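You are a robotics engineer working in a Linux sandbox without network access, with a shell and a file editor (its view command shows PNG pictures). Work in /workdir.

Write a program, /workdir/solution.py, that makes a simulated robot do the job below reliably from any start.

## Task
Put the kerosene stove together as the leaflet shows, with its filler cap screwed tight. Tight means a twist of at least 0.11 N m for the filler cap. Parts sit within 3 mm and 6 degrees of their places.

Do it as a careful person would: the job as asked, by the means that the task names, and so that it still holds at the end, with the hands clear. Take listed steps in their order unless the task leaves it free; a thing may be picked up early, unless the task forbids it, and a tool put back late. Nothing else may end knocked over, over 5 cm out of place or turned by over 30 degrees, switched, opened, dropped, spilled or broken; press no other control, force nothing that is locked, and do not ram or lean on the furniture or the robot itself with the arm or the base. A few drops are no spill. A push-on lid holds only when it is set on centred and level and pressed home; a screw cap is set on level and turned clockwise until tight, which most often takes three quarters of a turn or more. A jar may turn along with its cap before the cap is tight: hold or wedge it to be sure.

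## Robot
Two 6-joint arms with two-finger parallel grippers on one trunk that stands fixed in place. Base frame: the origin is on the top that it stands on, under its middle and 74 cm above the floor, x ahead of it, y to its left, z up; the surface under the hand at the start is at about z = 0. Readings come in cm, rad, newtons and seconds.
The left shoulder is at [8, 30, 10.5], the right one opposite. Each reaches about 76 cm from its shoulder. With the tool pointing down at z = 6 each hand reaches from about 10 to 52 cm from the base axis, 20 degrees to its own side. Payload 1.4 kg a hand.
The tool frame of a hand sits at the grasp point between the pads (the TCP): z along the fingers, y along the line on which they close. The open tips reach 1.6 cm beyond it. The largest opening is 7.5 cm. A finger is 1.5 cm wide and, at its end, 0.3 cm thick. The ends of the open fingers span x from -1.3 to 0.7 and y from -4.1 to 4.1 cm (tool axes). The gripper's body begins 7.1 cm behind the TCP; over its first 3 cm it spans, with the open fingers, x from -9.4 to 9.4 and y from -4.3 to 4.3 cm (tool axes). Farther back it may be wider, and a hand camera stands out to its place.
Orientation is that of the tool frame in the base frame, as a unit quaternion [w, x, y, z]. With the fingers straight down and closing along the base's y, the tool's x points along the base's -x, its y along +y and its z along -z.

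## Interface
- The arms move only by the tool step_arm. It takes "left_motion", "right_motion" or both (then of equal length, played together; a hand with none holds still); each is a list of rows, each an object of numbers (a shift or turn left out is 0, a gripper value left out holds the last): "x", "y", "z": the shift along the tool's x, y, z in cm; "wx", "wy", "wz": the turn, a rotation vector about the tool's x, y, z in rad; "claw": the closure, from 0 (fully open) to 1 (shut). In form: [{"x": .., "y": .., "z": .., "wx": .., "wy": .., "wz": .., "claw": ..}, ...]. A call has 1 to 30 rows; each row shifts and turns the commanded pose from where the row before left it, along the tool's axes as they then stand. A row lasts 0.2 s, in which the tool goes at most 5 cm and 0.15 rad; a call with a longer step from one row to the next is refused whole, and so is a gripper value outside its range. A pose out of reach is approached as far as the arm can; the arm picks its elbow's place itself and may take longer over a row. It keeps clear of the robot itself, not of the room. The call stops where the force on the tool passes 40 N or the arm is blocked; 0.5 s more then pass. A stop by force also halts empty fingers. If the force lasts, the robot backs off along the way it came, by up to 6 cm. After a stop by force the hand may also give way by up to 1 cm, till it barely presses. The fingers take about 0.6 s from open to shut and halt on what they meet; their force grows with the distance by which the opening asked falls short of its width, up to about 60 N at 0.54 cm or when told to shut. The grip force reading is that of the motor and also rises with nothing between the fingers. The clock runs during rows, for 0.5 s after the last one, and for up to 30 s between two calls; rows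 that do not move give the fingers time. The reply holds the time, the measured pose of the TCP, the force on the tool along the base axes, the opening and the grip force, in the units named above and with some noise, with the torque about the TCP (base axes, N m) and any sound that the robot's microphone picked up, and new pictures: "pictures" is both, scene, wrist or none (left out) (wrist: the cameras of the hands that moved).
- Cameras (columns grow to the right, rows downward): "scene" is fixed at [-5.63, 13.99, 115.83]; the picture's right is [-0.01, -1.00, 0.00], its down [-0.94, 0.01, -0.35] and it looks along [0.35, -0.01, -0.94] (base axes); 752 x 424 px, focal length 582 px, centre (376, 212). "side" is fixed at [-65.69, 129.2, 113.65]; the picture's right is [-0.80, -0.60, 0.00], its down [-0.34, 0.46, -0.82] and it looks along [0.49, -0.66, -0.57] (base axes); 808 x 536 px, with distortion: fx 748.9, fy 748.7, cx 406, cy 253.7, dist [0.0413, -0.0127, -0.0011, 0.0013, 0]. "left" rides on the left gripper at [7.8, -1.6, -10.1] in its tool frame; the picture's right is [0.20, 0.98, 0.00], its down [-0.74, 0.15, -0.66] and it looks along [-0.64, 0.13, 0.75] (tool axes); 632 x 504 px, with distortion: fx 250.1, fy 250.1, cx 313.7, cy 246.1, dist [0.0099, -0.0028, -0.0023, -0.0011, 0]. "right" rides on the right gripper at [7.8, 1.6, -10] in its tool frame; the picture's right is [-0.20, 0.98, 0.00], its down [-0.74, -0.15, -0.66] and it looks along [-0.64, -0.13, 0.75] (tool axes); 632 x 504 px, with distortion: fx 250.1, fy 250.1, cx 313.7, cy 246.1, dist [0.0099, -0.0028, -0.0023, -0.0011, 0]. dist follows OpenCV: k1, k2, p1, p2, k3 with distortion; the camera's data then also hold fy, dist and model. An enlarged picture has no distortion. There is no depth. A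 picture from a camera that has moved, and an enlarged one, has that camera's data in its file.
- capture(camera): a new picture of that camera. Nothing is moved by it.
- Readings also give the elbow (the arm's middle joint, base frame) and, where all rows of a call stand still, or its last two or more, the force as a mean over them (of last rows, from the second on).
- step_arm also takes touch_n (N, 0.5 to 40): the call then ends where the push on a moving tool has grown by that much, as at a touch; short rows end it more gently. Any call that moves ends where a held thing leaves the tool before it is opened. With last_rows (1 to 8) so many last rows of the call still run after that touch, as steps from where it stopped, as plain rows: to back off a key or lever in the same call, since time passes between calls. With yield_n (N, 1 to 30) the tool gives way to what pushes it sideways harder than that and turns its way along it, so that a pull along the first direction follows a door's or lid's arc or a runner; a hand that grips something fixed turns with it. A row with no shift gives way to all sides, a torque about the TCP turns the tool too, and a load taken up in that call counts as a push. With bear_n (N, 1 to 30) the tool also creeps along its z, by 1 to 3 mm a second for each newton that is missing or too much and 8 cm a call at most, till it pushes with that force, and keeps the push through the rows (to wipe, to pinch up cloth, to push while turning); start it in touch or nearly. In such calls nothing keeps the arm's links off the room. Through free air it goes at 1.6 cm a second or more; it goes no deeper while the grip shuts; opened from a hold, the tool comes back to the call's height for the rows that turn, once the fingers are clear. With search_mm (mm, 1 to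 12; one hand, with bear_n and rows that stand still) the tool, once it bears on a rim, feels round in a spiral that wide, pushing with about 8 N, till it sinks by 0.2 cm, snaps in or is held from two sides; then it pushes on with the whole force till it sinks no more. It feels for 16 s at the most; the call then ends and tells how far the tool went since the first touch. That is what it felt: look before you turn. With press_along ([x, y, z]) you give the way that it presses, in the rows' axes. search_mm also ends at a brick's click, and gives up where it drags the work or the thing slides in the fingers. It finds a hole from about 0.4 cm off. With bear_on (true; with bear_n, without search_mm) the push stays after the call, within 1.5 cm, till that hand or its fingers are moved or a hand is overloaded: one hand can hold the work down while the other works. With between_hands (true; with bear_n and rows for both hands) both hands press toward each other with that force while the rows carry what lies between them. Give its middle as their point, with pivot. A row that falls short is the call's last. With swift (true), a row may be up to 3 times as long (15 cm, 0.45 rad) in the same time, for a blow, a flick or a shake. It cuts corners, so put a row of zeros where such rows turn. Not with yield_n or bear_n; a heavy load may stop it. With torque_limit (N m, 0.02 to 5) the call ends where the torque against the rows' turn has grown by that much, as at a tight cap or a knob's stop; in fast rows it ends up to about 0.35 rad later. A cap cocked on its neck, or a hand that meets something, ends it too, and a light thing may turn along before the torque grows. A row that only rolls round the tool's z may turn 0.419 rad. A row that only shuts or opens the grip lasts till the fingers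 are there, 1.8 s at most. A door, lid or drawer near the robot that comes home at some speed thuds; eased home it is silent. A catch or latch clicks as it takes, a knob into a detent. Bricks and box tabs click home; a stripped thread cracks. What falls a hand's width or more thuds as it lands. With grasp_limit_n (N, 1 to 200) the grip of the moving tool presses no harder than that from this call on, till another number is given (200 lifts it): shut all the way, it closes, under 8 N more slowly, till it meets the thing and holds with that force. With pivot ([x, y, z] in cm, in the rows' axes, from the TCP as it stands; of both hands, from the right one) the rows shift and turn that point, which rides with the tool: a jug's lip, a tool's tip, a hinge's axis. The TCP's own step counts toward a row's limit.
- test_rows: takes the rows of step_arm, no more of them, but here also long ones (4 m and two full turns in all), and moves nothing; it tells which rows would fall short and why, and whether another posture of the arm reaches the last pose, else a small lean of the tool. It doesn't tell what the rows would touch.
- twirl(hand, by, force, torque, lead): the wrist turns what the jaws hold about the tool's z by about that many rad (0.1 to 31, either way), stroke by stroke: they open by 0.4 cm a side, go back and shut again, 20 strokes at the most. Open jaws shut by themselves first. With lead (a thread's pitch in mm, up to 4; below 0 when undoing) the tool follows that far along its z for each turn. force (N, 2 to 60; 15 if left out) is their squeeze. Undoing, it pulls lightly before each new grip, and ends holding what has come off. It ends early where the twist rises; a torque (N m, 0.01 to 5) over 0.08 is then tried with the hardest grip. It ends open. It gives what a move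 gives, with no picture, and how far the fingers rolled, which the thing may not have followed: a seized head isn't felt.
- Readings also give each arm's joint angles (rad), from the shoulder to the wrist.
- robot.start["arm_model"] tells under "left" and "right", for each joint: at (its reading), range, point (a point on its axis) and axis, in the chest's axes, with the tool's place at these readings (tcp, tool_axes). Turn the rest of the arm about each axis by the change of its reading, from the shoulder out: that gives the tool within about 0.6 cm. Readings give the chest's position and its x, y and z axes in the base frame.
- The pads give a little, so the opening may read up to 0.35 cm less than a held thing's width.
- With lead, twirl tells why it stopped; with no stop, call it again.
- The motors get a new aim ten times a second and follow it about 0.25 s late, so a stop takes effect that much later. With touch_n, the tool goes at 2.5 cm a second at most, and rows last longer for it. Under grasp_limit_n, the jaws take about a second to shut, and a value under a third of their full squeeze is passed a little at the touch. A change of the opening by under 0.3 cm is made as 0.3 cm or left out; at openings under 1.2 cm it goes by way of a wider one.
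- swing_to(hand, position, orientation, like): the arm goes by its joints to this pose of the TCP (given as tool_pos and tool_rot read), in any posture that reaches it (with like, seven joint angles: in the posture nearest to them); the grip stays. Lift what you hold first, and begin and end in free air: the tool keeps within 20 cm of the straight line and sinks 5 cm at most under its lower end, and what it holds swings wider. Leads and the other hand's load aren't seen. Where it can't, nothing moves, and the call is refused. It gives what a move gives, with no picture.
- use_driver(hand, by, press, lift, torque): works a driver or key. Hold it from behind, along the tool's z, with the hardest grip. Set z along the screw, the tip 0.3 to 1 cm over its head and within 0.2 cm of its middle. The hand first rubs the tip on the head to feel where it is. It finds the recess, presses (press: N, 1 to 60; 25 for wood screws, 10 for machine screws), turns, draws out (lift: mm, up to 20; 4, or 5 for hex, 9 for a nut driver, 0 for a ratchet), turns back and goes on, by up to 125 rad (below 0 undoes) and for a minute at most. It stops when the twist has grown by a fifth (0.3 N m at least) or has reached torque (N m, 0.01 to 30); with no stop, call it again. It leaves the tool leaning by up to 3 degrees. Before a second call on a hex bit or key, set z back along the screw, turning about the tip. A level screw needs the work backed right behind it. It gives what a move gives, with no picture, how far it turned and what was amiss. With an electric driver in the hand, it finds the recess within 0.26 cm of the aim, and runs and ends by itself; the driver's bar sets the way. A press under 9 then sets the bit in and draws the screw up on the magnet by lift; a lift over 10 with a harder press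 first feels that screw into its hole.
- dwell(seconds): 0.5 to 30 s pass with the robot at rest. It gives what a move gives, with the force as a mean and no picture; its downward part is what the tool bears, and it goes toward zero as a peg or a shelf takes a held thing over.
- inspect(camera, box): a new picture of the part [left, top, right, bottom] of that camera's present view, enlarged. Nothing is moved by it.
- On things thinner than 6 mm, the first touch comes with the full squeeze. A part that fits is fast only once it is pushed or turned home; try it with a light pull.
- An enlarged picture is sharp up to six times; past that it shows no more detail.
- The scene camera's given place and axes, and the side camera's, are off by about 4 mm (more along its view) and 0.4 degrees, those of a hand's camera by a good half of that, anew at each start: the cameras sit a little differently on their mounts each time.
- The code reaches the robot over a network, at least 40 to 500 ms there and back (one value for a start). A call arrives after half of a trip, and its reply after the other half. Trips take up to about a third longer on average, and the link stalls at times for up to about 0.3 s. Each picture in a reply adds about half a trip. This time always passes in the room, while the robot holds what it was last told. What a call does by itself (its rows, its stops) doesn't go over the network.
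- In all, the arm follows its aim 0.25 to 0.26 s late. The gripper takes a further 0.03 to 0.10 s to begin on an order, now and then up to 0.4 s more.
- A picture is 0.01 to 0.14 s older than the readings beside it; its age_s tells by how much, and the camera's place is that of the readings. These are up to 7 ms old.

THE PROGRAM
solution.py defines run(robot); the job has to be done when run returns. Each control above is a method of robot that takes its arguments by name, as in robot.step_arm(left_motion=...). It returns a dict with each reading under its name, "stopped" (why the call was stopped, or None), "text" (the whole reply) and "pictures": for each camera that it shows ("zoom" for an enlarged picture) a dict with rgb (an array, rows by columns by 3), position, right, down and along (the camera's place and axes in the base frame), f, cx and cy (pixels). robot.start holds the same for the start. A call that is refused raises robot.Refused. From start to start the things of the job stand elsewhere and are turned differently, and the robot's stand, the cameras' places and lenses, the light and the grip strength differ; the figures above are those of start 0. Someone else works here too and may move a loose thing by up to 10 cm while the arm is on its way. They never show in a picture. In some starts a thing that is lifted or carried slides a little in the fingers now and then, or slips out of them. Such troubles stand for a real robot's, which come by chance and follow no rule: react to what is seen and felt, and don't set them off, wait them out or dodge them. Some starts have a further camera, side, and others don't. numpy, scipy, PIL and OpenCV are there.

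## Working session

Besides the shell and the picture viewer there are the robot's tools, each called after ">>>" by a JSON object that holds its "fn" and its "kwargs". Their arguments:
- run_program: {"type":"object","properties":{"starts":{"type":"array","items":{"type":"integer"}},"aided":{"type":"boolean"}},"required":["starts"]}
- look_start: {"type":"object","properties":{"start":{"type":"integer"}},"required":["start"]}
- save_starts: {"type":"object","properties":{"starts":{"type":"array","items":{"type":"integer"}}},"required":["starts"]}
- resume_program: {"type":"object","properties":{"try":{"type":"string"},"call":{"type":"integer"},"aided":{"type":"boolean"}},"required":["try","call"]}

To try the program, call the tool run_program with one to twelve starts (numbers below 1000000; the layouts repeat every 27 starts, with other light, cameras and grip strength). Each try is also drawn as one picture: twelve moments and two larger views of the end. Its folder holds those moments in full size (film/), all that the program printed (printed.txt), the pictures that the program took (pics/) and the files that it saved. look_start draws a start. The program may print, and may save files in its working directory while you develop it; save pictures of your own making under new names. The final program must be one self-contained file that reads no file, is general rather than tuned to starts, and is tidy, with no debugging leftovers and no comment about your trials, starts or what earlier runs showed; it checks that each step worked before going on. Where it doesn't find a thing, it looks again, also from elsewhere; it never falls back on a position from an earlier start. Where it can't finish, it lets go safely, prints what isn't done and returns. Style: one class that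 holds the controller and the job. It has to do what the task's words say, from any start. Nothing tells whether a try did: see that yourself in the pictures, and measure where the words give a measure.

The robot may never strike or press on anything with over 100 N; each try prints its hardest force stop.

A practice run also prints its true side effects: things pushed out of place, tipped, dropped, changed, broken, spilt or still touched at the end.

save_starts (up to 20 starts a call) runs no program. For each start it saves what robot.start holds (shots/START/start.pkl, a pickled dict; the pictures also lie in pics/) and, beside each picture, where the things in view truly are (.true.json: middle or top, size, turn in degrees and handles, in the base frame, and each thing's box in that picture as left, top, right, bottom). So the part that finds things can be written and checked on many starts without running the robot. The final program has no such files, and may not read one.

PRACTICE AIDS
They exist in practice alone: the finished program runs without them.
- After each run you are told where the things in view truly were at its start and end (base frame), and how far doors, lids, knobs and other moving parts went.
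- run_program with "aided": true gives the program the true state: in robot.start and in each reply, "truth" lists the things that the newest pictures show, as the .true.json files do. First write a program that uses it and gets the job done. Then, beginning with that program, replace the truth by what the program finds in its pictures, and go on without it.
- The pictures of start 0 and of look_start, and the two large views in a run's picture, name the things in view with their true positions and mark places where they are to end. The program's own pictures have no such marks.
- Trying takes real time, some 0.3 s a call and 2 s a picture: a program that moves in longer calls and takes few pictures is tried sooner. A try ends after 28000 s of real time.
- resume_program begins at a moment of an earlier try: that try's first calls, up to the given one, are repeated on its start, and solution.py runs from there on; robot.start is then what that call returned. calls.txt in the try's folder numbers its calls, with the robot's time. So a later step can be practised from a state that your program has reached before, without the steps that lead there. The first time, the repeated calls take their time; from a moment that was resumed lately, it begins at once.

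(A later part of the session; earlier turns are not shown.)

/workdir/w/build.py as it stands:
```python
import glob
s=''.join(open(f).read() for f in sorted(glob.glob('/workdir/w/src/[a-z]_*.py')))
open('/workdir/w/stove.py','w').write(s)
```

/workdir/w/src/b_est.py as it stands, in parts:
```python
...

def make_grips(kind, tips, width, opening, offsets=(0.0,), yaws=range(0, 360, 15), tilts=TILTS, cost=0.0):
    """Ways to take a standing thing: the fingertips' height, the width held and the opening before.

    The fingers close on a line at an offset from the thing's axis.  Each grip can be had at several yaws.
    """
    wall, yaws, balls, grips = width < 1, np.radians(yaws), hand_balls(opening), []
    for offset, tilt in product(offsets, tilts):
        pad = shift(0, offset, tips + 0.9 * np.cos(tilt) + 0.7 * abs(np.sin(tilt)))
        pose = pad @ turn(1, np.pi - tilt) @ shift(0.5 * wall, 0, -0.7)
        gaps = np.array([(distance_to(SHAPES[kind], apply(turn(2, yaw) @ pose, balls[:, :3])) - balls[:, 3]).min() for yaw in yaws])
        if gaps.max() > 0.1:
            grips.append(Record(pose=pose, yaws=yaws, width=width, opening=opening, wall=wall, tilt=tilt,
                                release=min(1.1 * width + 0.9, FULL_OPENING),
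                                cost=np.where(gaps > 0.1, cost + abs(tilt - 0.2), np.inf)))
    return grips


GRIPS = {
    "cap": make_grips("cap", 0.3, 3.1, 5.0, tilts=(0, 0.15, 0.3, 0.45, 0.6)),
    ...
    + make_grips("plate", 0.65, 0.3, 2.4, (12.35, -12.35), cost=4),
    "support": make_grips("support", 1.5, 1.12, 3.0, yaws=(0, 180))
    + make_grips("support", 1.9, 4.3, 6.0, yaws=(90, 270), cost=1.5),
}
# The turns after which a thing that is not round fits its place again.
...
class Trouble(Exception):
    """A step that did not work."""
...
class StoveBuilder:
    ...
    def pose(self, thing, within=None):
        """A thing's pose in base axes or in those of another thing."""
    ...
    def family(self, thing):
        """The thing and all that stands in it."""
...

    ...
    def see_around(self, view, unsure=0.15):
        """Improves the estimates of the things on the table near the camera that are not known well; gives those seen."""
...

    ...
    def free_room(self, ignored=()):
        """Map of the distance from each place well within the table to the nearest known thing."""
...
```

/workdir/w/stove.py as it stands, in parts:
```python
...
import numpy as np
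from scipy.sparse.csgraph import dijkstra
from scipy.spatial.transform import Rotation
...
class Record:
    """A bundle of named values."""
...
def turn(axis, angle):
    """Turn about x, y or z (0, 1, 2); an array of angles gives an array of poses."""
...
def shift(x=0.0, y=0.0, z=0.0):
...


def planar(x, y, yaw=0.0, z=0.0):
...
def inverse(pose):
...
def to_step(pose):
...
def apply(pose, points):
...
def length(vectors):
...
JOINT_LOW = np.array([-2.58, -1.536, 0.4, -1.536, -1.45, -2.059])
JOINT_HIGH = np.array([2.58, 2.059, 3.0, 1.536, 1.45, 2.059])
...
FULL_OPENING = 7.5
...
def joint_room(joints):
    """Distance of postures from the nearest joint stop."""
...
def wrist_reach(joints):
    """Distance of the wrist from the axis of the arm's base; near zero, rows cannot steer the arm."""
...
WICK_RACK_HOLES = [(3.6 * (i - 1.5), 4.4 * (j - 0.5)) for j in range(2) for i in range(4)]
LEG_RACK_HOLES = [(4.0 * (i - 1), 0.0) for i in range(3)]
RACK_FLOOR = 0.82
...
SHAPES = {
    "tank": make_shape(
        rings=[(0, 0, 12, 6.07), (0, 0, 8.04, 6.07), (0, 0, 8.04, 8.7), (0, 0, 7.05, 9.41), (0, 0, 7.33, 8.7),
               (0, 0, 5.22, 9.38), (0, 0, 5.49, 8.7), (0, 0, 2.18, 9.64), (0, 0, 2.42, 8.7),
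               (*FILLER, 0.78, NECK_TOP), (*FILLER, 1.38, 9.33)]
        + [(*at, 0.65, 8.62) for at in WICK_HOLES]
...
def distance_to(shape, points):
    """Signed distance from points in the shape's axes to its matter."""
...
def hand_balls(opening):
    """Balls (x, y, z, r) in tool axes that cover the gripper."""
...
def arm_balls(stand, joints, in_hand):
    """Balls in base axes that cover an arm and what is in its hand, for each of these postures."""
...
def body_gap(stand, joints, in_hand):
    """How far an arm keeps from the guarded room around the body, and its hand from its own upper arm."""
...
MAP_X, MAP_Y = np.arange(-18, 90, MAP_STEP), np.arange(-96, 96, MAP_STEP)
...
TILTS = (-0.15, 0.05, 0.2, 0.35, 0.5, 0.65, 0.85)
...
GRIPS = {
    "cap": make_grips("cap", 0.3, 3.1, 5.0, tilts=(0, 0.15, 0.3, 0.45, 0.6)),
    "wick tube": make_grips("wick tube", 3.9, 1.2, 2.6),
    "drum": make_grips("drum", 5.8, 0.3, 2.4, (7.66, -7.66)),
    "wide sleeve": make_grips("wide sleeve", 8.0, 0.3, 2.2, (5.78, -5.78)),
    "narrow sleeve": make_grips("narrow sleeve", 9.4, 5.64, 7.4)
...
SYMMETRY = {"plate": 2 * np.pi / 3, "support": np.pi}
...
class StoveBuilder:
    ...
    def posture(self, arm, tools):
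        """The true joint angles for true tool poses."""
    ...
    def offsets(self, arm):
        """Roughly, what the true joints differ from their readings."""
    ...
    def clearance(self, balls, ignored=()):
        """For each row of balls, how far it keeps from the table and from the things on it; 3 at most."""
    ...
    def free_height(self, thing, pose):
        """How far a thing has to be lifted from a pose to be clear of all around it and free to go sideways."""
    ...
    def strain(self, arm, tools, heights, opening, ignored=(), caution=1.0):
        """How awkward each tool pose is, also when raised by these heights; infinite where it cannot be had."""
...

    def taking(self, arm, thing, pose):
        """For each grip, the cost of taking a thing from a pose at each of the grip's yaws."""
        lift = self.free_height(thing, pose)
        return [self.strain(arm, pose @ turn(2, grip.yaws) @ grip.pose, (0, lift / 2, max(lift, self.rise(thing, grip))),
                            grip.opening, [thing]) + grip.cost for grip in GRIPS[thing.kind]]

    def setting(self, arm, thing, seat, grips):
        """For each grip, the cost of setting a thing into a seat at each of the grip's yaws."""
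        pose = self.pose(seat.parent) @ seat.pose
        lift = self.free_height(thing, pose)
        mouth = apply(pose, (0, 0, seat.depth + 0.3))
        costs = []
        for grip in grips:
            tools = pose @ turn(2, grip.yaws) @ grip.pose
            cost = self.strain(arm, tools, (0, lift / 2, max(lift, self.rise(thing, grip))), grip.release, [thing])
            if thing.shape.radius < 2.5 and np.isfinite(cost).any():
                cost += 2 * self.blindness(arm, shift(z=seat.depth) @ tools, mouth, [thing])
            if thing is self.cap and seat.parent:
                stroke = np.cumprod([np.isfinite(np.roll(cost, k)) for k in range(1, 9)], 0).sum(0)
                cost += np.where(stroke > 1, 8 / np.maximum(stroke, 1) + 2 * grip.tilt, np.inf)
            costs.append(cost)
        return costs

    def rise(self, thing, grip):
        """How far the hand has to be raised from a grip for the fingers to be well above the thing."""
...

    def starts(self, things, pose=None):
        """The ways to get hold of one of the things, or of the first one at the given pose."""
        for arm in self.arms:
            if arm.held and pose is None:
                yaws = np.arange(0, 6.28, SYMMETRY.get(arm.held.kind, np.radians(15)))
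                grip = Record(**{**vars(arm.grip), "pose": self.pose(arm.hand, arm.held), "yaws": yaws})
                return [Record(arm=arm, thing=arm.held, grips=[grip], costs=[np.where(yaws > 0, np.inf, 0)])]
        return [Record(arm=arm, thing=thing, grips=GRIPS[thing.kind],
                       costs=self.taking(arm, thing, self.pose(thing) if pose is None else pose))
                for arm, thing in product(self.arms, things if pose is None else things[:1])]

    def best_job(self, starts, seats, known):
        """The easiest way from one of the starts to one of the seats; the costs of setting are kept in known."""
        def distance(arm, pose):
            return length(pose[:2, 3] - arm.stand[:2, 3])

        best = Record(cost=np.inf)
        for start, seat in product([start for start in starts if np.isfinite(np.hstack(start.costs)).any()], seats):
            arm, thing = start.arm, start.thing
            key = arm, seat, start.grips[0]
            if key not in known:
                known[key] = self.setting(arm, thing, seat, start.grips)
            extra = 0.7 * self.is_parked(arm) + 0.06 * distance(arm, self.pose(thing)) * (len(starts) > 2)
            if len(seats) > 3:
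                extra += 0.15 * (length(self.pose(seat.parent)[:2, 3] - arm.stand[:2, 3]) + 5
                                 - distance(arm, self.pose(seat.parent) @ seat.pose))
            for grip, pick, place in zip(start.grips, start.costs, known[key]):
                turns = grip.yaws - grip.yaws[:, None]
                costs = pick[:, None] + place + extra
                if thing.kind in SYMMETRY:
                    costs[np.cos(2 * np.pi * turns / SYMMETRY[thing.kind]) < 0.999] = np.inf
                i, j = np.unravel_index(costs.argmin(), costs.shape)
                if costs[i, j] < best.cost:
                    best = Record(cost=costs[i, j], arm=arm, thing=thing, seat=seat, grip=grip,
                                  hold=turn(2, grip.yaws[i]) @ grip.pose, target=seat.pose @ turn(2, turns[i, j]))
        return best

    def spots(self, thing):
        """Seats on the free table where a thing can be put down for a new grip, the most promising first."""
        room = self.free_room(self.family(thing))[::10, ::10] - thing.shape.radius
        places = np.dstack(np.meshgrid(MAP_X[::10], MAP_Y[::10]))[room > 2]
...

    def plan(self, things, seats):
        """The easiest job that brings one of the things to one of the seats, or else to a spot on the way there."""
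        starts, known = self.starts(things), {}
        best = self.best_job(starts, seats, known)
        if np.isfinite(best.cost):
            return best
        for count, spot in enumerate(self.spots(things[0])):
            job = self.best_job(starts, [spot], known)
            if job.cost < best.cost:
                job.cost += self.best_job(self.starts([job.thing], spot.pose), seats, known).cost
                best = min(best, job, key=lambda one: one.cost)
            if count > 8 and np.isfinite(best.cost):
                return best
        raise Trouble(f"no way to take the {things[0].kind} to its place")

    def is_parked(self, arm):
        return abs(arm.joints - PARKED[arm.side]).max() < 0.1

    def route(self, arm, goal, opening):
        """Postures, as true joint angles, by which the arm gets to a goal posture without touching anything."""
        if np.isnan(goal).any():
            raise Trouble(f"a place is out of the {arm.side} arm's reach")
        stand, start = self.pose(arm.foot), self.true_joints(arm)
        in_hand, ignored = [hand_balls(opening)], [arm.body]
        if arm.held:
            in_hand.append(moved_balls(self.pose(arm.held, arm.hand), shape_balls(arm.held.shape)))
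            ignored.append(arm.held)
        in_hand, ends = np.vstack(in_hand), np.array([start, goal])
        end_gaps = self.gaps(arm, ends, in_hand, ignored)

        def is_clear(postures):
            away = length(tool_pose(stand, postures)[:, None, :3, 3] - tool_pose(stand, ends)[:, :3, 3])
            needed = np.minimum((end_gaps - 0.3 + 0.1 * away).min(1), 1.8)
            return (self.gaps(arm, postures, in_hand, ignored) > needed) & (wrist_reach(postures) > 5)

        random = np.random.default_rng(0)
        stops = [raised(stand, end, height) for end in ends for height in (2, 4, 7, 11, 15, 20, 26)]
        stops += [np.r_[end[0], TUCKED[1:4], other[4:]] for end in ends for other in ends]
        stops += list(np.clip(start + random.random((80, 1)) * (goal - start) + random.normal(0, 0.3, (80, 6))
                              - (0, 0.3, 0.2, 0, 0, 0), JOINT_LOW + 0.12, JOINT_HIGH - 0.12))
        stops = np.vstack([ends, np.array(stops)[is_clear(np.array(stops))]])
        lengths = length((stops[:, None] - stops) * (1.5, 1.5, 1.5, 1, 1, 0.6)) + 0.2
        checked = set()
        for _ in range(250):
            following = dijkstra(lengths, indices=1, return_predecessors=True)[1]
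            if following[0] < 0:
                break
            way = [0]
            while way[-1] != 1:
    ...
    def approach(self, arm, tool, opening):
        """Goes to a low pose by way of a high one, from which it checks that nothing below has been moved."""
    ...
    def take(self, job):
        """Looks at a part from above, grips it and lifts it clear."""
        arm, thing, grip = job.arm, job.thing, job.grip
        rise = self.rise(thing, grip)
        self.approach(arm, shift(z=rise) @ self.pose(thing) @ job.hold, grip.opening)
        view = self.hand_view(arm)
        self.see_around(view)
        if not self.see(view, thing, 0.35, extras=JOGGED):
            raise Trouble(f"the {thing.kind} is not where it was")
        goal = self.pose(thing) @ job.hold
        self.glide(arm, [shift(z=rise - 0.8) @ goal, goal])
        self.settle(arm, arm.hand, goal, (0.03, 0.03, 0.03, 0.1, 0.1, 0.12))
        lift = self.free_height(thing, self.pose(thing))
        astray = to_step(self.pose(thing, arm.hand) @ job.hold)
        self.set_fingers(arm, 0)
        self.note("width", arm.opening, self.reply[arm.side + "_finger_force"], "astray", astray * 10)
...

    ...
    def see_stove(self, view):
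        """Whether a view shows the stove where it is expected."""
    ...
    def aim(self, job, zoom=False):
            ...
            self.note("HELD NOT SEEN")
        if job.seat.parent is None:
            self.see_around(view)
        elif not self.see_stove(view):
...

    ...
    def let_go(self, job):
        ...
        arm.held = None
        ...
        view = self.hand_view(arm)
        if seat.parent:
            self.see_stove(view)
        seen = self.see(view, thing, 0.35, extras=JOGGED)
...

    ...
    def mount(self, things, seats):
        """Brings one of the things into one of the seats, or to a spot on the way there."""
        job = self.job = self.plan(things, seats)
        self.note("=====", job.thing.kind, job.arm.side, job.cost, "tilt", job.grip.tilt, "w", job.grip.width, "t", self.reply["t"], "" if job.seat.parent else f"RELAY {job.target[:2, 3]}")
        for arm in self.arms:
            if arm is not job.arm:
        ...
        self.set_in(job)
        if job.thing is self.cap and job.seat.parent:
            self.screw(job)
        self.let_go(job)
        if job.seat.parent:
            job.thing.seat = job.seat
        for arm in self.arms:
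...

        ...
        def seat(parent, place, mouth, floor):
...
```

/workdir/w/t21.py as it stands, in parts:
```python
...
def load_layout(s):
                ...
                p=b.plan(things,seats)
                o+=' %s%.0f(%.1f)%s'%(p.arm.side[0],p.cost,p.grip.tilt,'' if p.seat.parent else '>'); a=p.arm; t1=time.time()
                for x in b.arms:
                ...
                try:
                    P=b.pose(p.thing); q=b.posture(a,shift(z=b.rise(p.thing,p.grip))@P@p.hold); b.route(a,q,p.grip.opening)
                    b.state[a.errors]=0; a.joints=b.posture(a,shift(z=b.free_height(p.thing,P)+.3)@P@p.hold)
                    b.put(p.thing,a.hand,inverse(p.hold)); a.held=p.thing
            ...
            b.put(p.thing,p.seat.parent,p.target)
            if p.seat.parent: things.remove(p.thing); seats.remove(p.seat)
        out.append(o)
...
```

View /tmp/m.png

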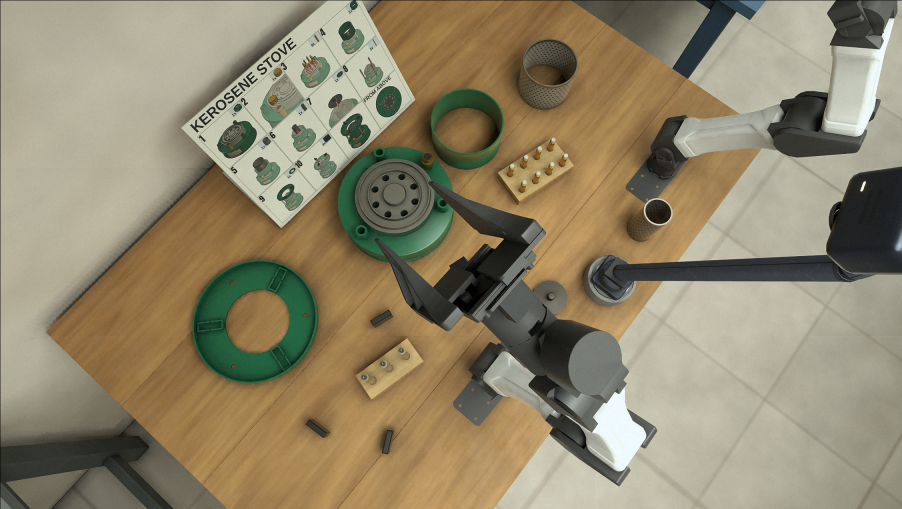

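```bash
cd /workdir/w; cat > t38.py <<'EOF'
from t21 import *
def prefix(b,upto):
    for things,seats in b.steps:
        if things[0].kind==upto: return things,seats
        for t,s in zip(things,seats): b.put(t,s.parent,s.pose)
for s,kind in [(int(a.split(':')[0]),a.split(':')[1]) for a in sys.argv[1:]]:
    b=load_layout(s); things,seats=prefix(b,kind); print(s,kind,'tank',to_step(b.pose(b.tank))[2:5])
    for t in things:
        print('  pick',to_step(b.pose(t))[2:5],[(a.side[0],np.min(np.hstack(b.taking(a,t,b.pose(t)))).round(1),np.isfinite(np.hstack(b.taking(a,t,b.pose(t)))).sum()) for a in b.arms])
    for se in seats:
        print('  seat',to_step(b.pose(se.parent)@se.pose)[2:6],[(a.side[0],float(np.min(np.hstack(b.setting(a,things[0],se,GRIPS[kind]))).round(1)),int(np.isfinite(np.hstack(b.setting(a,things[0],se,GRIPS[kind]))).sum())) for a in b.arms])
EOF
python3 t38.py 4:leg 14:support 16:support | sed 's/np.float64//g;s/np.int64//g'; python3 t20.py 4 14 16 0 >/dev/null
```

```text
4 leg tank [-1.599 36.499 14.42 ]
  pick [ 1.451 18.    32.954] [('l', (3.6), (1)), ('r', (inf), (0))]
  pick [ 1.451 18.479 36.925] [('l', (1.6), (10)), ('r', (inf), (0))]
  pick [ 1.451 18.958 40.896] [('l', (1.3), (30)), ('r', (inf), (0))]
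  seat [-1.599 46.435 14.136  6.039] [('l', 1.5, 10), ('r', inf, 0)]
  seat [-1.599 31.788 23.151  6.069] [('l', 1.0, 43), ('r', inf, 0)]
  seat [-1.599 31.303  5.959  6.056] [('l', 1.1, 32), ('r', 1.1, 36)]
14 support tank [-1.486 32.139 17.907]
  pick [ 3.032 25.588 55.055] [('l', (1.2), (14)), ('r', (inf), (0))]
  pick [ 0.637  5.932 53.701] [('l', (0.9), (15)), ('r', (inf), (0))]
  pick [ 2.893 14.6   34.387] [('l', (inf), (0)), ('r', (inf), (0))]
  seat [-0.963 37.483 10.247 20.109] [('l', 1.2, 3), ('r', 2.1, 1)]
  seat [ 1.132 36.117 26.35  20.112] [('l', 1.7, 3), ('r', inf, 0)]
  seat [-3.057 22.855 17.115 20.12 ] [('l', inf, 0), ('r', 2.2, 1)]
16 support tank [-1.57  34.429 24.378]
  pick [ 1.986 15.868 71.054] [('l', (1.3), (12)), ('r', (inf), (0))]
  pick [ 2.173 15.193 32.777] [('l', (inf), (0)), ('r', (inf), (0))]
  pick [ 0.897 30.039 71.794] [('l', (1.6), (10)), ('r', (inf), (0))]
  seat [-1.046 39.13  16.337 20.117] [('l', 1.4, 3), ('r', inf, 0)]
  seat [ 1.048 39.109 32.497 20.091] [('l', 1.9, 3), ('r', inf, 0)]
  seat [-3.14  25.124 24.399 20.122] [('l', 1.3, 2), ('r', inf, 0)]
```

View /workdir/w/m0.png

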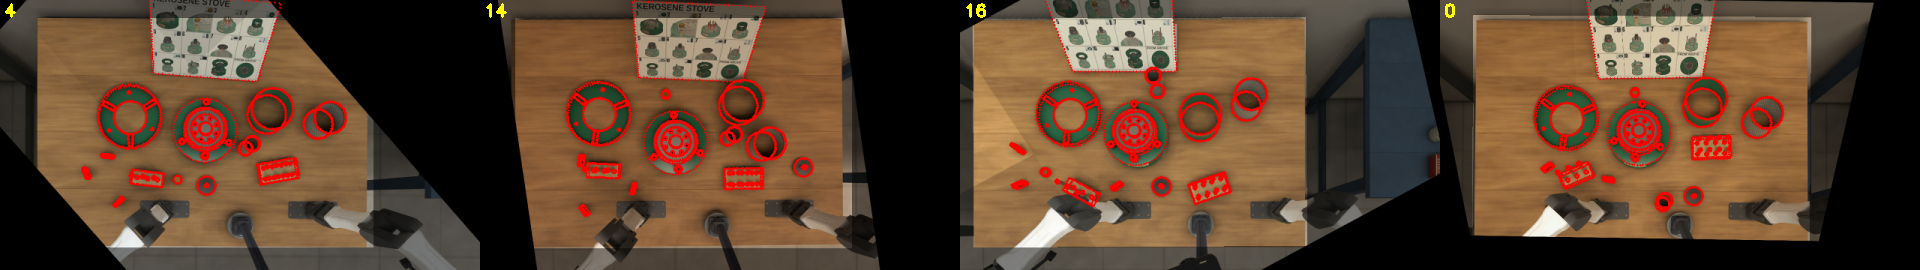

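```bash
cd /workdir/w; cat > t39.py <<'EOF'
from t21 import *
from t38 import prefix
EOF
sed -i 's/^for s,kind in \[/for s,kind in [] if __name__!="__main__" else [/' t38.py
cat >> t39.py <<'EOF'
for s,kind,k in [(14,'support',2),(16,'support',1),(4,'leg',0)]:
    b=load_layout(s); things,seats=prefix(b,kind); t=things[k]; P=b.pose(t)
    for o in things:
        if o is not t: o.base=None
    rows=[]
    for a in b.arms:
      for g in GRIPS[kind]:
        for y in g.yaws:
            T=P@turn(2,y)@g.pose; hs=(0,max(b.free_height(t,P),b.rise(t,g)))
            q=np.array([b.posture(a,shift(z=h)@T) for h in hs])
            if np.isnan(q).any(): continue
            room=joint_room(q-b.offsets(a)); HB=hand_balls(g.opening)
            cl=b.clearance(arm_balls(b.pose(a.foot),q,HB),[t]+[x.body for x in b.arms]); bg=body_gap(a.stand,q-b.offsets(a),HB)
            rows.append((min(room.min()*10,cl.min(),bg.min(),wrist_reach(q).min()-7),a.side[0],g.width,round(g.pose[2,3],1),g.tilt,round(np.degrees(y)),room.round(2),cl.round(1),bg.round(1),wrist_reach(q).round(0),q[0].round(2)))
    print(s,kind)
    for r in sorted(rows,key=lambda r:-r[0])[:7]: print('  ',*r[1:])
EOF
python3 t39.py
```

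```text
14 support
   l 4.3 3.5 0.05 270 [0.4  0.29] [-0.   1.7] [-0.2  0.1] [12. 12.] [ 0.7  -0.6   2.61  1.09 -0.03 -0.62]
   l 4.3 3.6 -0.15 270 [0.43 0.26] [0.1 2.6] [-0.6  0.6] [15. 15.] [ 0.83 -0.37  2.54  1.11  0.07 -0.48]
   l 1.12 3.2 0.2 180 [0.35 0.3 ] [-0.4  0.6] [-0.9  0.3] [10. 10.] [ 0.42 -0.76  2.67  1.08  0.12  0.66]
   l 4.3 3.6 0.2 270 [0.36 0.29] [0.7 0.7] [-1.1 -0.5] [10. 10.] [ 0.55 -0.76  2.65  1.11 -0.14 -0.77]
   l 1.12 3.1 0.05 180 [0.39 0.3 ] [-1.2  1.7] [-1.1  0.1] [12. 12.] [ 0.29 -0.59  2.62  1.06  0.03  0.54]
   l 1.12 3.2 -0.15 180 [0.45 0.27] [-0.7  0.5] [-1.4 -0. ] [15. 15.] [ 0.18 -0.35  2.54  1.08 -0.06  0.42]
   l 1.12 3.2 0.35 180 [0.31 0.28] [0.  0.2] [-1.9 -0.4] [8. 8.] [ 0.63 -0.9   2.7   1.11  0.27  0.85]
16 support
   l 1.12 3.2 0.2 180 [0.35 0.22] [-1.   0.6] [-1.6 -0.2] [10. 10.] [ 0.21 -0.75  2.66  1.15  0.18  1.18]
   l 1.12 3.2 -0.15 0 [0.32 0.18] [0.1 0.1] [-1.6 -0.4] [10. 10.] [ 1.04 -0.67  2.69  1.18  0.14 -1.13]
   l 1.12 3.2 0.65 180 [-0.04 -0.04] [0.2 0.2] [-1.6 -0.6] [10. 10.] [ 1.04 -0.56  2.66  1.35  0.58  2.1 ]
   l 1.12 3.2 0.2 0 [0.27 0.12] [-1.2  0.6] [-1.7 -0.1] [9. 9.] [ 0.39 -0.73  2.65  1.26 -0.2  -1.79]
   l 1.12 3.1 0.05 0 [0.32 0.16] [ 0.1 -0. ] [-1.8 -0.4] [9. 9.] [ 0.68 -0.76  2.68  1.21 -0.05 -1.49]
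   l 1.12 3.2 0.35 180 [0.33 0.17] [0.1 0.3] [-1.9 -0.4] [9. 9.] [ 0.49 -0.77  2.67  1.21  0.35  1.45]
   l 1.12 3.2 0.5 180 [0.26 0.09] [0.1 0.1] [-1.9 -0.5] [9. 9.] [ 0.78 -0.7   2.67  1.28  0.49  1.78]
4 leg
   l 1.4 12.3 0.5 315 [0.26 0.09] [2.7 3. ] [0.8 4.5] [8. 8.] [ 0.02 -0.88  2.33  1.28 -0.29 -0.58]
   l 1.4 12.3 0.35 270 [0.24 0.05] [3. 3.] [1.1 4.4] [11. 11.] [ 0.31 -0.75  2.28  1.3   0.14  0.4 ]
   l 1.4 12.3 0.35 315 [0.23 0.05] [3. 3.] [1.4 4.7] [11. 11.] [ 0.17 -0.75  2.28  1.3  -0.16 -0.47]
   l 1.4 12.3 0.5 270 [0.27 0.1 ] [2.7 3. ] [0.4 4.1] [8. 8.] [ 0.44 -0.89  2.34  1.26  0.26  0.5 ]
   l 1.4 12.3 0.35 285 [0.26 0.07] [3. 3.] [0.4 3.9] [10. 10.] [ 0.26 -0.76  2.28  1.28  0.04  0.11]
   l 1.4 12.3 0.35 300 [0.26 0.07] [3. 3.] [0.4 3.9] [10. 10.] [ 0.22 -0.76  2.28  1.28 -0.06 -0.18]
   l 1.4 12.3 0.5 255 [0.2  0.02] [3. 3.] [1.9 6.1] [9. 9.] [ 0.54 -0.82  2.31  1.33  0.39  0.86]
```

```bash
cd /workdir/w; cat s_body.py | head -60; cat > t40.py <<'EOF'
from t21 import *
from t38 import prefix
for s,kind,k in [(14,'support',2),(16,'support',1)]:
    b=load_layout(s); things,seats=prefix(b,kind); t=things[k]; P=b.pose(t)
    for o in things:
        if o is not t: o.base=None
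    C=list(product((1.5,2.3),(0,90,180,270),(-20,0,20),(-.5,-.35,-.15,.05,.2,.35,.5,.65,.85),(-1.4,0,1.4),(-.25,0,.25)))
    C=[c for c in C if c[1] in(0,180) or c[4]==0]
    T=np.array([P@turn(2,np.radians(y+dy))@shift(x,0,tips+.9*np.cos(tl)+.7*abs(np.sin(tl)))@turn(1,np.pi-tl)@turn(0,side)@shift(0,0,-.7) for tips,y,dy,tl,x,side in C])
    for a in b.arms:
        q=np.array([b.posture(a,shift(z=h)@T) for h in (0,4)]); room=joint_room(q-b.offsets(a)).min(0); ok=np.flatnonzero(room>.05)
        if not len(ok): print(s,a.side,'none'); continue
        q=q[:,ok]; HB=hand_balls(3.5)
        cl=b.clearance(arm_balls(b.pose(a.foot),q,HB),[t]+[x.body for x in b.arms]).min(0); bg=body_gap(a.stand,q-b.offsets(a),HB).min(0); wr=wrist_reach(q).min(0)
        m=np.minimum(np.minimum(cl+.5,bg),wr-6)
        print(s,a.side)
        for i in np.argsort(-m)[:8]: print('  ',C[ok[i]],room[ok[i]].round(2),cl[i].round(1),bg[i].round(1),wr[i].round(0),q[0,i].round(2))
EOF
python3 t40.py
```

```text
import sys,time,traceback,pickle; sys.path.insert(0,'/workdir/w')
from stove import *
from px import Proxy
def sample(rng,stand,side,n):
    out=[]
    sg=1 if side=='left' else -1
    while len(out)<n:
        mode=rng.random()
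        if mode<.45: p=np.r_[polar(rng.uniform(6,28),rng.uniform(-2,2)),rng.uniform(1.5,14 if rng.random()<.6 else 35)]
        elif mode<.8: p=np.r_[stand[:2,3]+polar(rng.uniform(5,24),rng.uniform(-2.2,2.2)),rng.uniform(1.5,14 if rng.random()<.6 else 35)]
        else: p=np.r_[rng.uniform(0,30),-sg*rng.uniform(0,32),rng.uniform(1.5,25)]
        T=shift(*p)@turn(2,rng.uniform(0,7))@turn(1,np.pi-rng.uniform(-.2,.9))
        q=solve_joints(stand,T)
        if joint_room(q)>.04 and wrist_reach(q)>5: out.append((q,T))
    return out
def row(a,b): return dict(zip(("wx","wy","wz","x","y","z"),to_step(inverse(a)@b).tolist()))
def run(robot):
    b=StoveBuilder(robot)
    for arm in b.arms: b.unfold(arm)
    rng=np.random.default_rng(int(time.time()*1e3)%100000)
    res=[]; t0=time.time()
    for arm in b.arms:
        b.move(arm,[[np.r_[PARKED[arm.side][0],TUCKED[1:]],TUCKED]],free=False); b.swing(arm,TUCKED)
        cur=tool_pose(arm.stand,TUCKED)
        for i,(q,T) in enumerate(sample(rng,arm.stand,arm.side,350)):
            try: txt=robot.test_rows(**{arm.side+'_motion':[row(cur,T)]})['text']
            except robot.Refused as e: txt='REFUSED '+str(e)
            res.append((arm.side,q,txt))
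            if i<4: print(q.round(2),txt)
        pickle.dump(res,open('body.pkl','wb'))
        b.move(arm,[[np.r_[PARKED[arm.side][0],TUCKED[1:]],PARKED[arm.side]]],free=False)
    print(time.time()-t0)
14 left
   (2.3, 180, -20, 0.05, 1.4, 0.25) 0.19 1.9 2.2 16.0 [ 0.33 -0.34  2.49  1.17  0.19  0.95]
   (2.3, 270, 0, -0.15, 0, -0.25) 0.17 2.1 2.0 17.0 [ 0.61 -0.21  2.45  1.18 -0.09 -0.7 ]
   (2.3, 180, -20, -0.15, 0, 0.25) 0.16 2.0 1.9 17.0 [ 0.24 -0.23  2.46  1.19  0.06  0.83]
   (2.3, 270, 20, -0.35, 0, -0.25) 0.13 1.4 2.0 19.0 [ 0.9  -0.07  2.42  1.22  0.05 -0.72]
   (2.3, 270, 20, -0.15, 0, -0.25) 0.15 1.5 1.8 17.0 [ 0.77 -0.24  2.47  1.2  -0.04 -0.89]
   (2.3, 270, 0, -0.35, 0, -0.25) 0.13 1.3 1.8 20.0 [ 0.71 -0.03  2.38  1.22 -0.01 -0.57]
   (1.5, 180, -20, -0.15, 0, 0.25) 0.19 1.3 2.0 17.0 [ 0.24 -0.21  2.48  1.15  0.06  0.83]
   (1.5, 270, 20, -0.15, 0, -0.25) 0.19 1.3 1.9 17.0 [ 0.77 -0.22  2.49  1.16 -0.04 -0.89]
14 right
   (1.5, 270, 0, 0.85, 0, -0.25) 0.4 0.4 0.4 55.0 [ 1.38  1.    0.94  0.34 -0.2   0.04]
   (2.3, 270, 0, 0.85, 0, -0.25) 0.36 0.4 0.4 55.0 [ 1.38  1.    0.92  0.37 -0.2   0.04]
   (1.5, 270, 20, 0.85, 0, 0) 0.32 -0.1 0.2 55.0 [ 1.4   1.02  0.88  0.41 -0.2  -0.18]
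   (2.3, 270, 20, 0.85, 0, 0) 0.28 -0.1 0.2 55.0 [ 1.4   1.02  0.86  0.43 -0.2  -0.18]
   (2.3, 270, 20, 0.85, 0, 0.25) 0.42 -2.1 -1.6 55.0 [ 1.48  0.97  0.96  0.33  0.1  -0.13]
   (1.5, 270, 20, 0.85, 0, 0.25) 0.45 -2.1 -1.7 55.0 [ 1.48  0.98  0.98  0.3   0.1  -0.13]
   (1.5, 270, 0, 0.85, 0, 0) 0.36 -1.8 -2.3 55.0 [1.46 1.01 0.92 0.37 0.11 0.09]
   (2.3, 270, 0, 0.85, 0, 0) 0.33 -1.8 -2.3 55.0 [1.46 1.   0.9  0.4  0.11 0.09]
16 left
   (2.3, 0, -20, -0.35, 1.4, -0.25) 0.13 1.2 1.2 18.0 [ 0.96 -0.1   2.45  1.22  0.09 -0.8 ]
   (2.3, 270, 20, -0.5, 0, -0.25) 0.1 2.2 1.2 22.0 [ 0.48  0.12  2.31  1.26 -0.01 -0.41]
   (1.5, 270, 20, -0.5, 0, -0.25) 0.14 1.4 1.1 22.0 [ 0.48  0.15  2.33  1.22 -0.01 -0.41]
   (1.5, 180, -20, 0.35, 0, 0.25) 0.06 0.5 1.1 14.0 [ 0.4  -0.37  2.53  1.29  0.3   1.81]
   (1.5, 0, -20, 0.05, 1.4, -0.25) 0.17 0.4 1.1 15.0 [ 0.63 -0.36  2.54  1.18 -0.14 -1.22]
   (2.3, 270, 20, -0.35, 0, -0.25) 0.14 1.0 0.9 20.0 [ 0.43 -0.02  2.37  1.22 -0.05 -0.49]
   (2.3, 0, -20, -0.35, 0, -0.25) 0.13 0.3 0.9 17.0 [ 0.9  -0.14  2.48  1.22  0.12 -0.85]
   (1.5, 270, 20, -0.35, 0, -0.25) 0.17 1.0 0.7 20.0 [ 0.43 -0.    2.39  1.18 -0.05 -0.49]
16 right
   (2.3, 0, -20, 0.85, 0, 0) 0.37 0.4 0.8 54.0 [ 1.36  0.97  0.93  0.44 -0.34 -0.32]
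   (2.3, 0, -20, 0.85, 1.4, 0) 0.17 0.7 0.8 55.0 [ 1.37  1.05  0.78  0.51 -0.34 -0.31]
   (1.5, 0, -20, 0.85, 1.4, 0) 0.22 0.5 0.8 55.0 [ 1.37  1.06  0.81  0.48 -0.34 -0.31]
   (1.5, 0, -20, 0.85, 0, 0) 0.41 0.1 0.9 54.0 [ 1.36  0.98  0.96  0.41 -0.34 -0.32]
   (2.3, 0, -20, 0.85, -1.4, 0) 0.52 -0.2 0.9 53.0 [ 1.35  0.91  1.06  0.39 -0.35 -0.33]
   (1.5, 0, -20, 0.85, -1.4, 0) 0.55 -0.5 0.9 53.0 [ 1.35  0.91  1.08  0.36 -0.35 -0.33]
   (1.5, 0, 0, 0.85, 0, 0.25) 0.53 -1.2 -0.8 53.0 [ 1.36  0.94  1.06  0.33 -0.36 -0.54]
   (2.3, 0, 0, 0.85, 0, 0.25) 0.5 -1.2 -0.8 53.0 [ 1.36  0.93  1.04  0.36 -0.36 -0.54]
```

```bash
cd /workdir/w; cat > ed.py <<'EOF'
A,B,C,D,E=[f'/workdir/w/src/{n}.py' for n in('a_base','b_est','c_motion','d_plan','e_job')]
def sub(f,a,b,n=1):
    s=open(f).read(); assert s.count(a)>=1,(f,a); open(f,'w').write(s.replace(a,b) if n==0 else s.replace(a,b,n))
def between(f,a,b,new):
    s=open(f).read(); i=s.index(a); j=s.index(b,i) if b else len(s); open(f,'w').write(s[:i]+new+s[j:])
EOF
python3 - <<'EOF'
from ed import *
sub(A,'from scipy.sparse','from scipy.optimize import linear_sum_assignment\nfrom scipy.sparse')
between(B,'def make_grips(','GRIPS = {','''def make_grips(kind, tips, width, opening, offsets=(0.0,), yaws=range(0, 360, 15), tilts=TILTS, cost=0.0, askew=0.0):
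    """Ways to take a standing thing: the fingertips' height, the width held and the opening before.

    The fingers close on a line at an offset from the thing's axis.  Each grip can be had at several yaws.
    A small thing may be taken askew by some angle, as the fingers turn it while they close.
    """
    wall, yaws, balls, grips = width < 1, np.radians(yaws), hand_balls(opening), []
    for offset, tilt in product(offsets, tilts):
        pad = shift(0, offset, tips + 0.9 * np.cos(tilt) + 0.7 * abs(np.sin(tilt)))
        pose = pad @ turn(1, np.pi - tilt) @ shift(0.5 * wall, 0, -0.7)
        angles = np.array(list(product((0, -askew, askew) if askew else (0,), repeat=2)))
        skews = inverse(pose) @ turn(2, angles[:, 0]) @ pose @ shift(z=0.7) @ turn(0, angles[:, 1]) @ shift(z=-0.7)
        gaps = np.array([[(distance_to(SHAPES[kind], apply(turn(2, yaw) @ pose @ skew, balls[:, :3])) - balls[:, 3]).min()
                          for yaw in yaws] for skew in skews])
        if gaps.max() > 0.1:
            costs = np.where(gaps > 0.1, cost + abs(tilt - 0.2) + 7 * abs(angles).sum(1)[:, None], np.inf)
            grips.append(Record(pose=pose, yaws=yaws, skews=skews, costs=costs, tilt=tilt, wall=wall, width=width,
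                                opening=opening, release=min(1.1 * width + 0.9, FULL_OPENING)))
    return grips


''')
sub(B,'''    "support": make_grips("support", 1.5, 1.12, 3.0, yaws=(0, 180))
    + make_grips("support", 1.9, 4.3, 6.0, yaws=(90, 270), cost=1.5),
''','''    "support": make_grips("support", 1.5, 1.12, 3.2, yaws=(0, 180), askew=0.25)
    + make_grips("support", 2.2, 1.12, 3.2, yaws=(0, 180), tilts=(-0.5, -0.35, -0.15), cost=1, askew=0.28)
    + make_grips("support", 2.0, 4.3, 6.2, yaws=(90, 270), tilts=(-0.5, -0.35) + TILTS, cost=1.5, askew=0.28),
''')
between(D,'    def taking(self','    def setting(self','''    def taking(self, arm, thing, pose, grips):
        """For each grip, the cost of taking a thing from a pose, by the grip's skews and yaws."""
        lift = self.free_height(thing, pose)
        costs = []
        for grip in grips:
            tools = (pose @ turn(2, grip.yaws) @ grip.pose @ grip.skews[:, None]).reshape(-1, 4, 4)
            heights = 0, lift / 2, max(lift, self.rise(thing, grip))
            costs.append(self.strain(arm, tools, heights, grip.opening, [thing]).reshape(grip.costs.shape) + grip.costs)
        return costs

''')
between(D,'    def starts(self','    def plan(self','''    def starts(self, things, pose=None):
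        """The ways to get hold of one of the things, where it is or at the given pose."""
        for arm in self.arms:
            if arm.held and pose is None:
                yaws = np.arange(0, 6.28, SYMMETRY.get(arm.held.kind, np.radians(15)))
                grip = Record(**{**vars(arm.grip), "pose": self.pose(arm.hand, arm.held), "yaws": yaws})
                return [Record(arm=arm, thing=arm.held, grips=[grip], costs=[np.where(yaws > 0, np.inf, 0)[None]])]
        starts = [Record(arm=arm, thing=thing, grips=GRIPS[thing.kind]) for arm, thing in product(self.arms, things)]
        for start in starts:
            start.costs = self.taking(start.arm, start.thing, self.pose(start.thing) if pose is None else pose, start.grips)
        return [start for start in starts if min(costs.min() for costs in start.costs) < np.inf]

    def job(self, start, seat, known):
        """The easiest way from a start to a seat; the costs of setting are kept in known."""
        arm, thing, best = start.arm, start.thing, Record(cost=np.inf)
        if (arm, seat, start.grips[0]) not in known:
            known[arm, seat, start.grips[0]] = self.setting(arm, thing, seat, start.grips)
        for grip, picks, places in zip(start.grips, start.costs, known[arm, seat, start.grips[0]]):
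            turns = grip.yaws - grip.yaws[:, None]
            costs = picks[..., None] + places + 0.7 * self.is_parked(arm)
            if thing.kind in SYMMETRY:
                costs[:, np.cos(2 * np.pi * turns / SYMMETRY[thing.kind]) < 0.999] = np.inf
            skew, i, j = np.unravel_index(costs.argmin(), costs.shape)
            if costs.min() < best.cost:
                best = Record(cost=costs.min(), arm=arm, thing=thing, seat=seat, grip=grip, skew=grip.skews[skew],
                              hold=turn(2, grip.yaws[i]) @ grip.pose, target=seat.pose @ turn(2, turns[i, j]))
        return best

    def easiest(self, starts, seats, known):
        return min([Record(cost=np.inf)] + [self.job(start, seat, known) for start, seat in product(starts, seats)],
                   key=lambda job: job.cost)

    def spots(self, thing):
        """Seats where a thing can be put down for a new grip, the most promising first: its rack, then the free table."""
        for parts, rack, holes in ((self.wicks, self.wick_rack, WICK_RACK_HOLES), (self.legs, self.leg_rack, LEG_RACK_HOLES)):
            for hole in holes if thing in parts and self.known(rack) else ():
                if all(length(self.pose(part, rack)[:2, 3] - hole) > 1 for part in self.family(rack)[1:]):
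                    yield Record(parent=rack, pose=shift(*hole, RACK_FLOOR), depth=rack.shape.height - RACK_FLOOR)
        room = self.free_room(self.family(thing))[::10, ::10] - thing.shape.radius
        places = np.dstack(np.meshgrid(MAP_X[::10], MAP_Y[::10]))[room > 2]
        reaches = np.array([abs(length(places - arm.stand[:2, 3]) - 30) for arm in self.arms])
        awkward = 0.5 * reaches.max(0) + 0.5 * reaches.min(0) - np.minimum(room[room > 2], 7)
        for _ in range(min(len(places), 30)):
            place = places[awkward.argmin()]
            awkward += 8 * np.exp(-length(places - place) ** 2 / 40)
            for yaw in np.arange(0, SYMMETRY.get(thing.kind, 0.1) - 0.01, np.pi / 3):
                yield Record(parent=None, pose=planar(*place, yaw), depth=0.0)

''')
between(D,'    def plan(self','    def is_parked(self','''    def plan(self, things, seats):
        """The next job that brings one of the things to one of the seats, or else to a spot on the way there.

        Things and seats are paired so that all goes easily, and the seats at the far side are filled first.
        """
        def rank(job):
            foot, middle = job.arm.stand[:2, 3], self.pose(job.seat.parent)
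            depth = length((middle @ job.seat.pose)[:2, 3] - foot) - length(middle[:2, 3] - foot)
            return job.cost - 0.15 * depth + 0.06 * length(self.pose(job.thing)[:2, 3] - foot)

        starts, known = self.starts(things), {}
        jobs = [[self.easiest([start for start in starts if start.thing is thing], [seat], known) for seat in seats]
                for thing in things]
        pairs = zip(*linear_sum_assignment([[min(job.cost, 20) for job in row] for row in jobs]))
        direct = [jobs[i][j] for i, j in pairs if jobs[i][j].cost < np.inf]
        if direct:
            return min(direct, key=rank)
        best = Record(cost=np.inf)
        for count, spot in enumerate(self.spots(things[0])):
            job = self.easiest(starts, [spot], known)
            if job.cost < best.cost:
                job.cost += self.easiest(self.starts([job.thing], self.pose(spot.parent) @ spot.pose), seats, known).cost
                job.cost += 4 * (spot.parent is None)
                best = min(best, job, key=lambda one: one.cost)
            if count > 8 and best.cost < np.inf:
                return best
        raise Trouble(f"no way to take the {things[0].kind} to its place")

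''')
sub(D,'''        stops += list(np.clip(start + random.random((80, 1)) * (goal - start) + random.normal(0, 0.3, (80, 6))
                              - (0, 0.3, 0.2, 0, 0, 0), JOINT_LOW + 0.12, JOINT_HIGH - 0.12))
''','''        between = start + random.random((80, 1)) * (goal - start) + random.normal(0, 0.3, (80, 6)) - (0, 0.3, 0.2, 0, 0, 0)
        close = np.repeat(ends, 30, 0) + random.normal(0, 0.12, (60, 6)) - (0, 0, 0.15, 0, 0, 0)
        stops += list(np.clip(np.vstack([between, close]), JOINT_LOW + 0.1, JOINT_HIGH - 0.1))
''')
sub(E,'self.approach(arm, shift(z=rise) @ self.pose(thing) @ job.hold, grip.opening)','self.approach(arm, shift(z=rise) @ self.pose(thing) @ job.hold @ job.skew, grip.opening)')
sub(E,'goal = self.pose(thing) @ job.hold\n','goal = self.pose(thing) @ job.hold @ job.skew\n')
sub(E,'''astray = to_step(self.pose(thing, arm.hand) @ job.hold)''','''astray = to_step(self.pose(thing, arm.hand) @ job.hold @ job.skew)''')
sub(E,'''        job = self.job = self.plan(things, seats)
''','''        job = self.job = self.plan(things, seats)
        final = job.seat in seats
''')
sub(E,'"" if job.seat.parent else f"RELAY','"" if final else f"RELAY')
sub(E,'''        if job.thing is self.cap and job.seat.parent:''','''        if job.thing is self.cap and final:''')
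sub(E,'''        if job.seat.parent:
            job.thing.seat''','''        if final:
            job.thing.seat''')
sub(E,'''        if job.seat.parent is None:
            self.see_around(view)''','''        if job.seat.parent not in self.family(self.tank):
            self.see_around(view)''')
sub(E,'''        if seat.parent:
            self.see_stove(view)''','''        if seat.parent in self.family(self.tank):
            self.see_stove(view)''')
sub('t21.py',"'' if p.seat.parent else '>')","'' if p.seat in seats else '>' if p.seat.parent is None else '>R')+('s' if abs(p.skew-np.eye(4)).max()>.01 else '')")
sub('t21.py',"if p.seat.parent: things","if p.seat in seats: things")
sub('t21.py',"@P@p.hold); b.route","@P@p.hold@p.skew); b.route")
sub('t21.py',"+.3)@P@p.hold)","+.3)@P@p.hold@p.skew)")
sub('t21.py',"b.state[a.errors]=0; a.joints=b.posture","b.state[a.errors]=0; a.play*=0; a.joints=b.posture")
EOF
python3 build.py;  (python3 t21.py $(seq 0 11) > o1.txt 2>&1 &  python3 t21.py $(seq 12 19) 21 22 23 24 > o2.txt 2>&1; wait); cat o1.txt o2.txt | sed 's/(-\?[0-9.]*)//g' | cut -c1-220
```

```text
0 31s/16s cap: l5 wick: l3 l3 l3 l3 l3 l3 l3 l3 drum: l3 wide: r4 narr: l3 spre: l2 leg: l3 l3 l3 plat: l4 supp: l3 l3 l11>NOWAYh l5
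1 22s/11s cap: l5 wick: l3 l3 l3 l3 l2 l3 l3 l2 drum: l2 wide: r10> l3 narr: l3 spre: l2 leg: l4 l3 l2 plat: l4 supp: l3 l4 l3
2 32s/18s cap: r4 wick: r2 r2 r2 r2 r2 r3 r2 r2 drum: r2 wide: r3 narr: r3 spre: r3 leg: r3 r3 r3 plat: r12> r4 supp: r3 r7s r8s
3 19s/9s cap: l4 wick: l3 l3 l3 l3 l3 l3 l3 l3 drum: l3 wide: l3 narr: l3 spre: l2 leg: l3 l3 l2 plat: l4 supp: l3 l5 l7s
4 16s/8s cap: l4 wick: l3 l3 l3 l3 l3 l3 l3 l3 drum: l3 wide: r4 narr: l3 spre: l3 leg: l3 l3 NONE plat: l4 supp: l3 l3 l5
5 25s/11s cap: r5 wick: r2 r2 r2 r2 r2 r2 r2 r2 drum: r2 wide: r3 narr: r3 spre: r9> r2 leg: r3 r3 r3 plat: r4 supp: r5s r5 r5s
6 19s/11s cap: r5 wick: r3 r3 r3 r3 r3 r3 r3 r3 drum: r3 wide: r3 narr: r3 spre: r3 leg: r3 r3 r3 plat: r5 supp: l4 r8s r8s
7 29s/12s cap: r4 wick: r2 r2 r2 r2 r3 r2 r2 r2 drum: r2 wide: r3 narr: r10> r2 spre: r3 leg: r3 r3 r2 plat: r12> r4 supp: r7s r8s r8s
8 25s/10s cap: l5 wick: l2 l2 l3 l2 l3 l3 l2 l3 drum: l2 wide: r9> l3 narr: l3 spre: l4 leg: l3 l3 l3 plat: l3 supp: l3 l5 l3
9 17s/8s cap: l6 wick: l2 l2 l2 l2 l2 l2 l3 l2 drum: l2 wide: l3 narr: l3 spre: l3 leg: l3 l3 l2 plat: l3 supp: l3 l4 l4
10 28s/13s cap: r5 wick: r2 r2 r2 r3 r2 r2 r2 r2 drum: r2 wide: r3 narr: r3 spre: r2 leg: r3 r3 r3 plat: l5 supp: l5 r9sNOWAYe r9> r3
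11 17s/6s cap: l5 wick: l3 l3 l3 l3 l3 l3 l3 l4 drum: l3 wide: r4 narr: l3 spre: l3 leg: l3 l3 l3 plat: l3 supp: l3 l5 l3
12 29s/12s cap: l4 wick: l2 l2 l3 l3 l3 l3 l3 l3 drum: l2 wide: l3 narr: l10> l2 spre: l3 leg: l3 l2 l2 plat: l4 supp: l3 l4 l5sNOWAYh
13 17s/7s cap: r5 wick: r3 r3 r3 r3 r3 r3 r3 r3 drum: r3 wide: r3 narr: r3 spre: r3 leg: r3 r3 r3 plat: l13> l4 supp: l3 l6 r11s
14 29s/15s cap: l5 wick: l2 l3 l3 l2 l3 l3 l3 l3 drum: l3 wide: l3 narr: l3 spre: l3 leg: l3 l3 l2 plat: l3 supp: l3 l5 l16>sNOWAYh r7
15 18s/6s cap: l5 wick: r4 r3 r3 r3 r3 r3 r3 r3 drum: r3 wide: r3 narr: r9> r3 spre: r3 leg: l4 l3 r4NOWAYh plat: l4 supp: l4 l3 l5
16 24s/11s cap: l5 wick: l2 l2 l2 l3 l2 l3 l2 l3 drum: l2 wide: l3 narr: l3 spre: l2 leg: l3 l3 l3 plat: l4 supp: l3 l3 l17>sNOWAYe l4
17 16s/7s cap: l5 wick: l3 l3 l3 l3 l3 l3 l3 l3 drum: l3 wide: r4 narr: l3 spre: r4 leg: l4 l2 l3 plat: l4 supp: l3 l5 l4
18 19s/11s cap: r5 wick: r2 r2 r2 r2 r2 r2 r2 r2 drum: r2 wide: r3 narr: r3 spre: r2 leg: r3 r2 r2 plat: r4 supp: r5 r4 r6
19 30s/17s cap: l5 wick: l3 l3 l3 l3 l3 l3 l3 l3 drum: l3 wide: l3 narr: r4NOWAYe spre: r3 leg: l4 l3 l2 plat: l4 supp: l3 l3 l5
21 36s/21s cap: l5 wick: l2 l2 l2 l3 l2 l2 l3 l3 drum: l2 wide: l3 narr: l3 spre: l3 leg: l3 l2 l2 plat: l4 supp: l4 l4 l10>NOWAYh l3
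22 19s/11s cap: r5 wick: r3 r3 r3 r2 r3 r3 r2 r2 drum: r2 wide: r3 narr: r3 spre: r3 leg: r3 r3 r3 plat: r5 supp: r4 r5 r4
23 22s/12s cap: l5 wick: l3 l3 l3 l3 l3 l3 l3 l3 drum: l3 wide: l3 narr: l3 spre: l3 leg: l3 l3 l2 plat: l5 supp: l3 l4 l6
24 18s/9s cap: r5 wick: r3 r3 r3 r3 r3 r3 r3 r3 drum: r2 wide: r3 narr: r4 spre: r3 leg: r3 r3 r3 plat: l5 supp: l5 l5 r6
```

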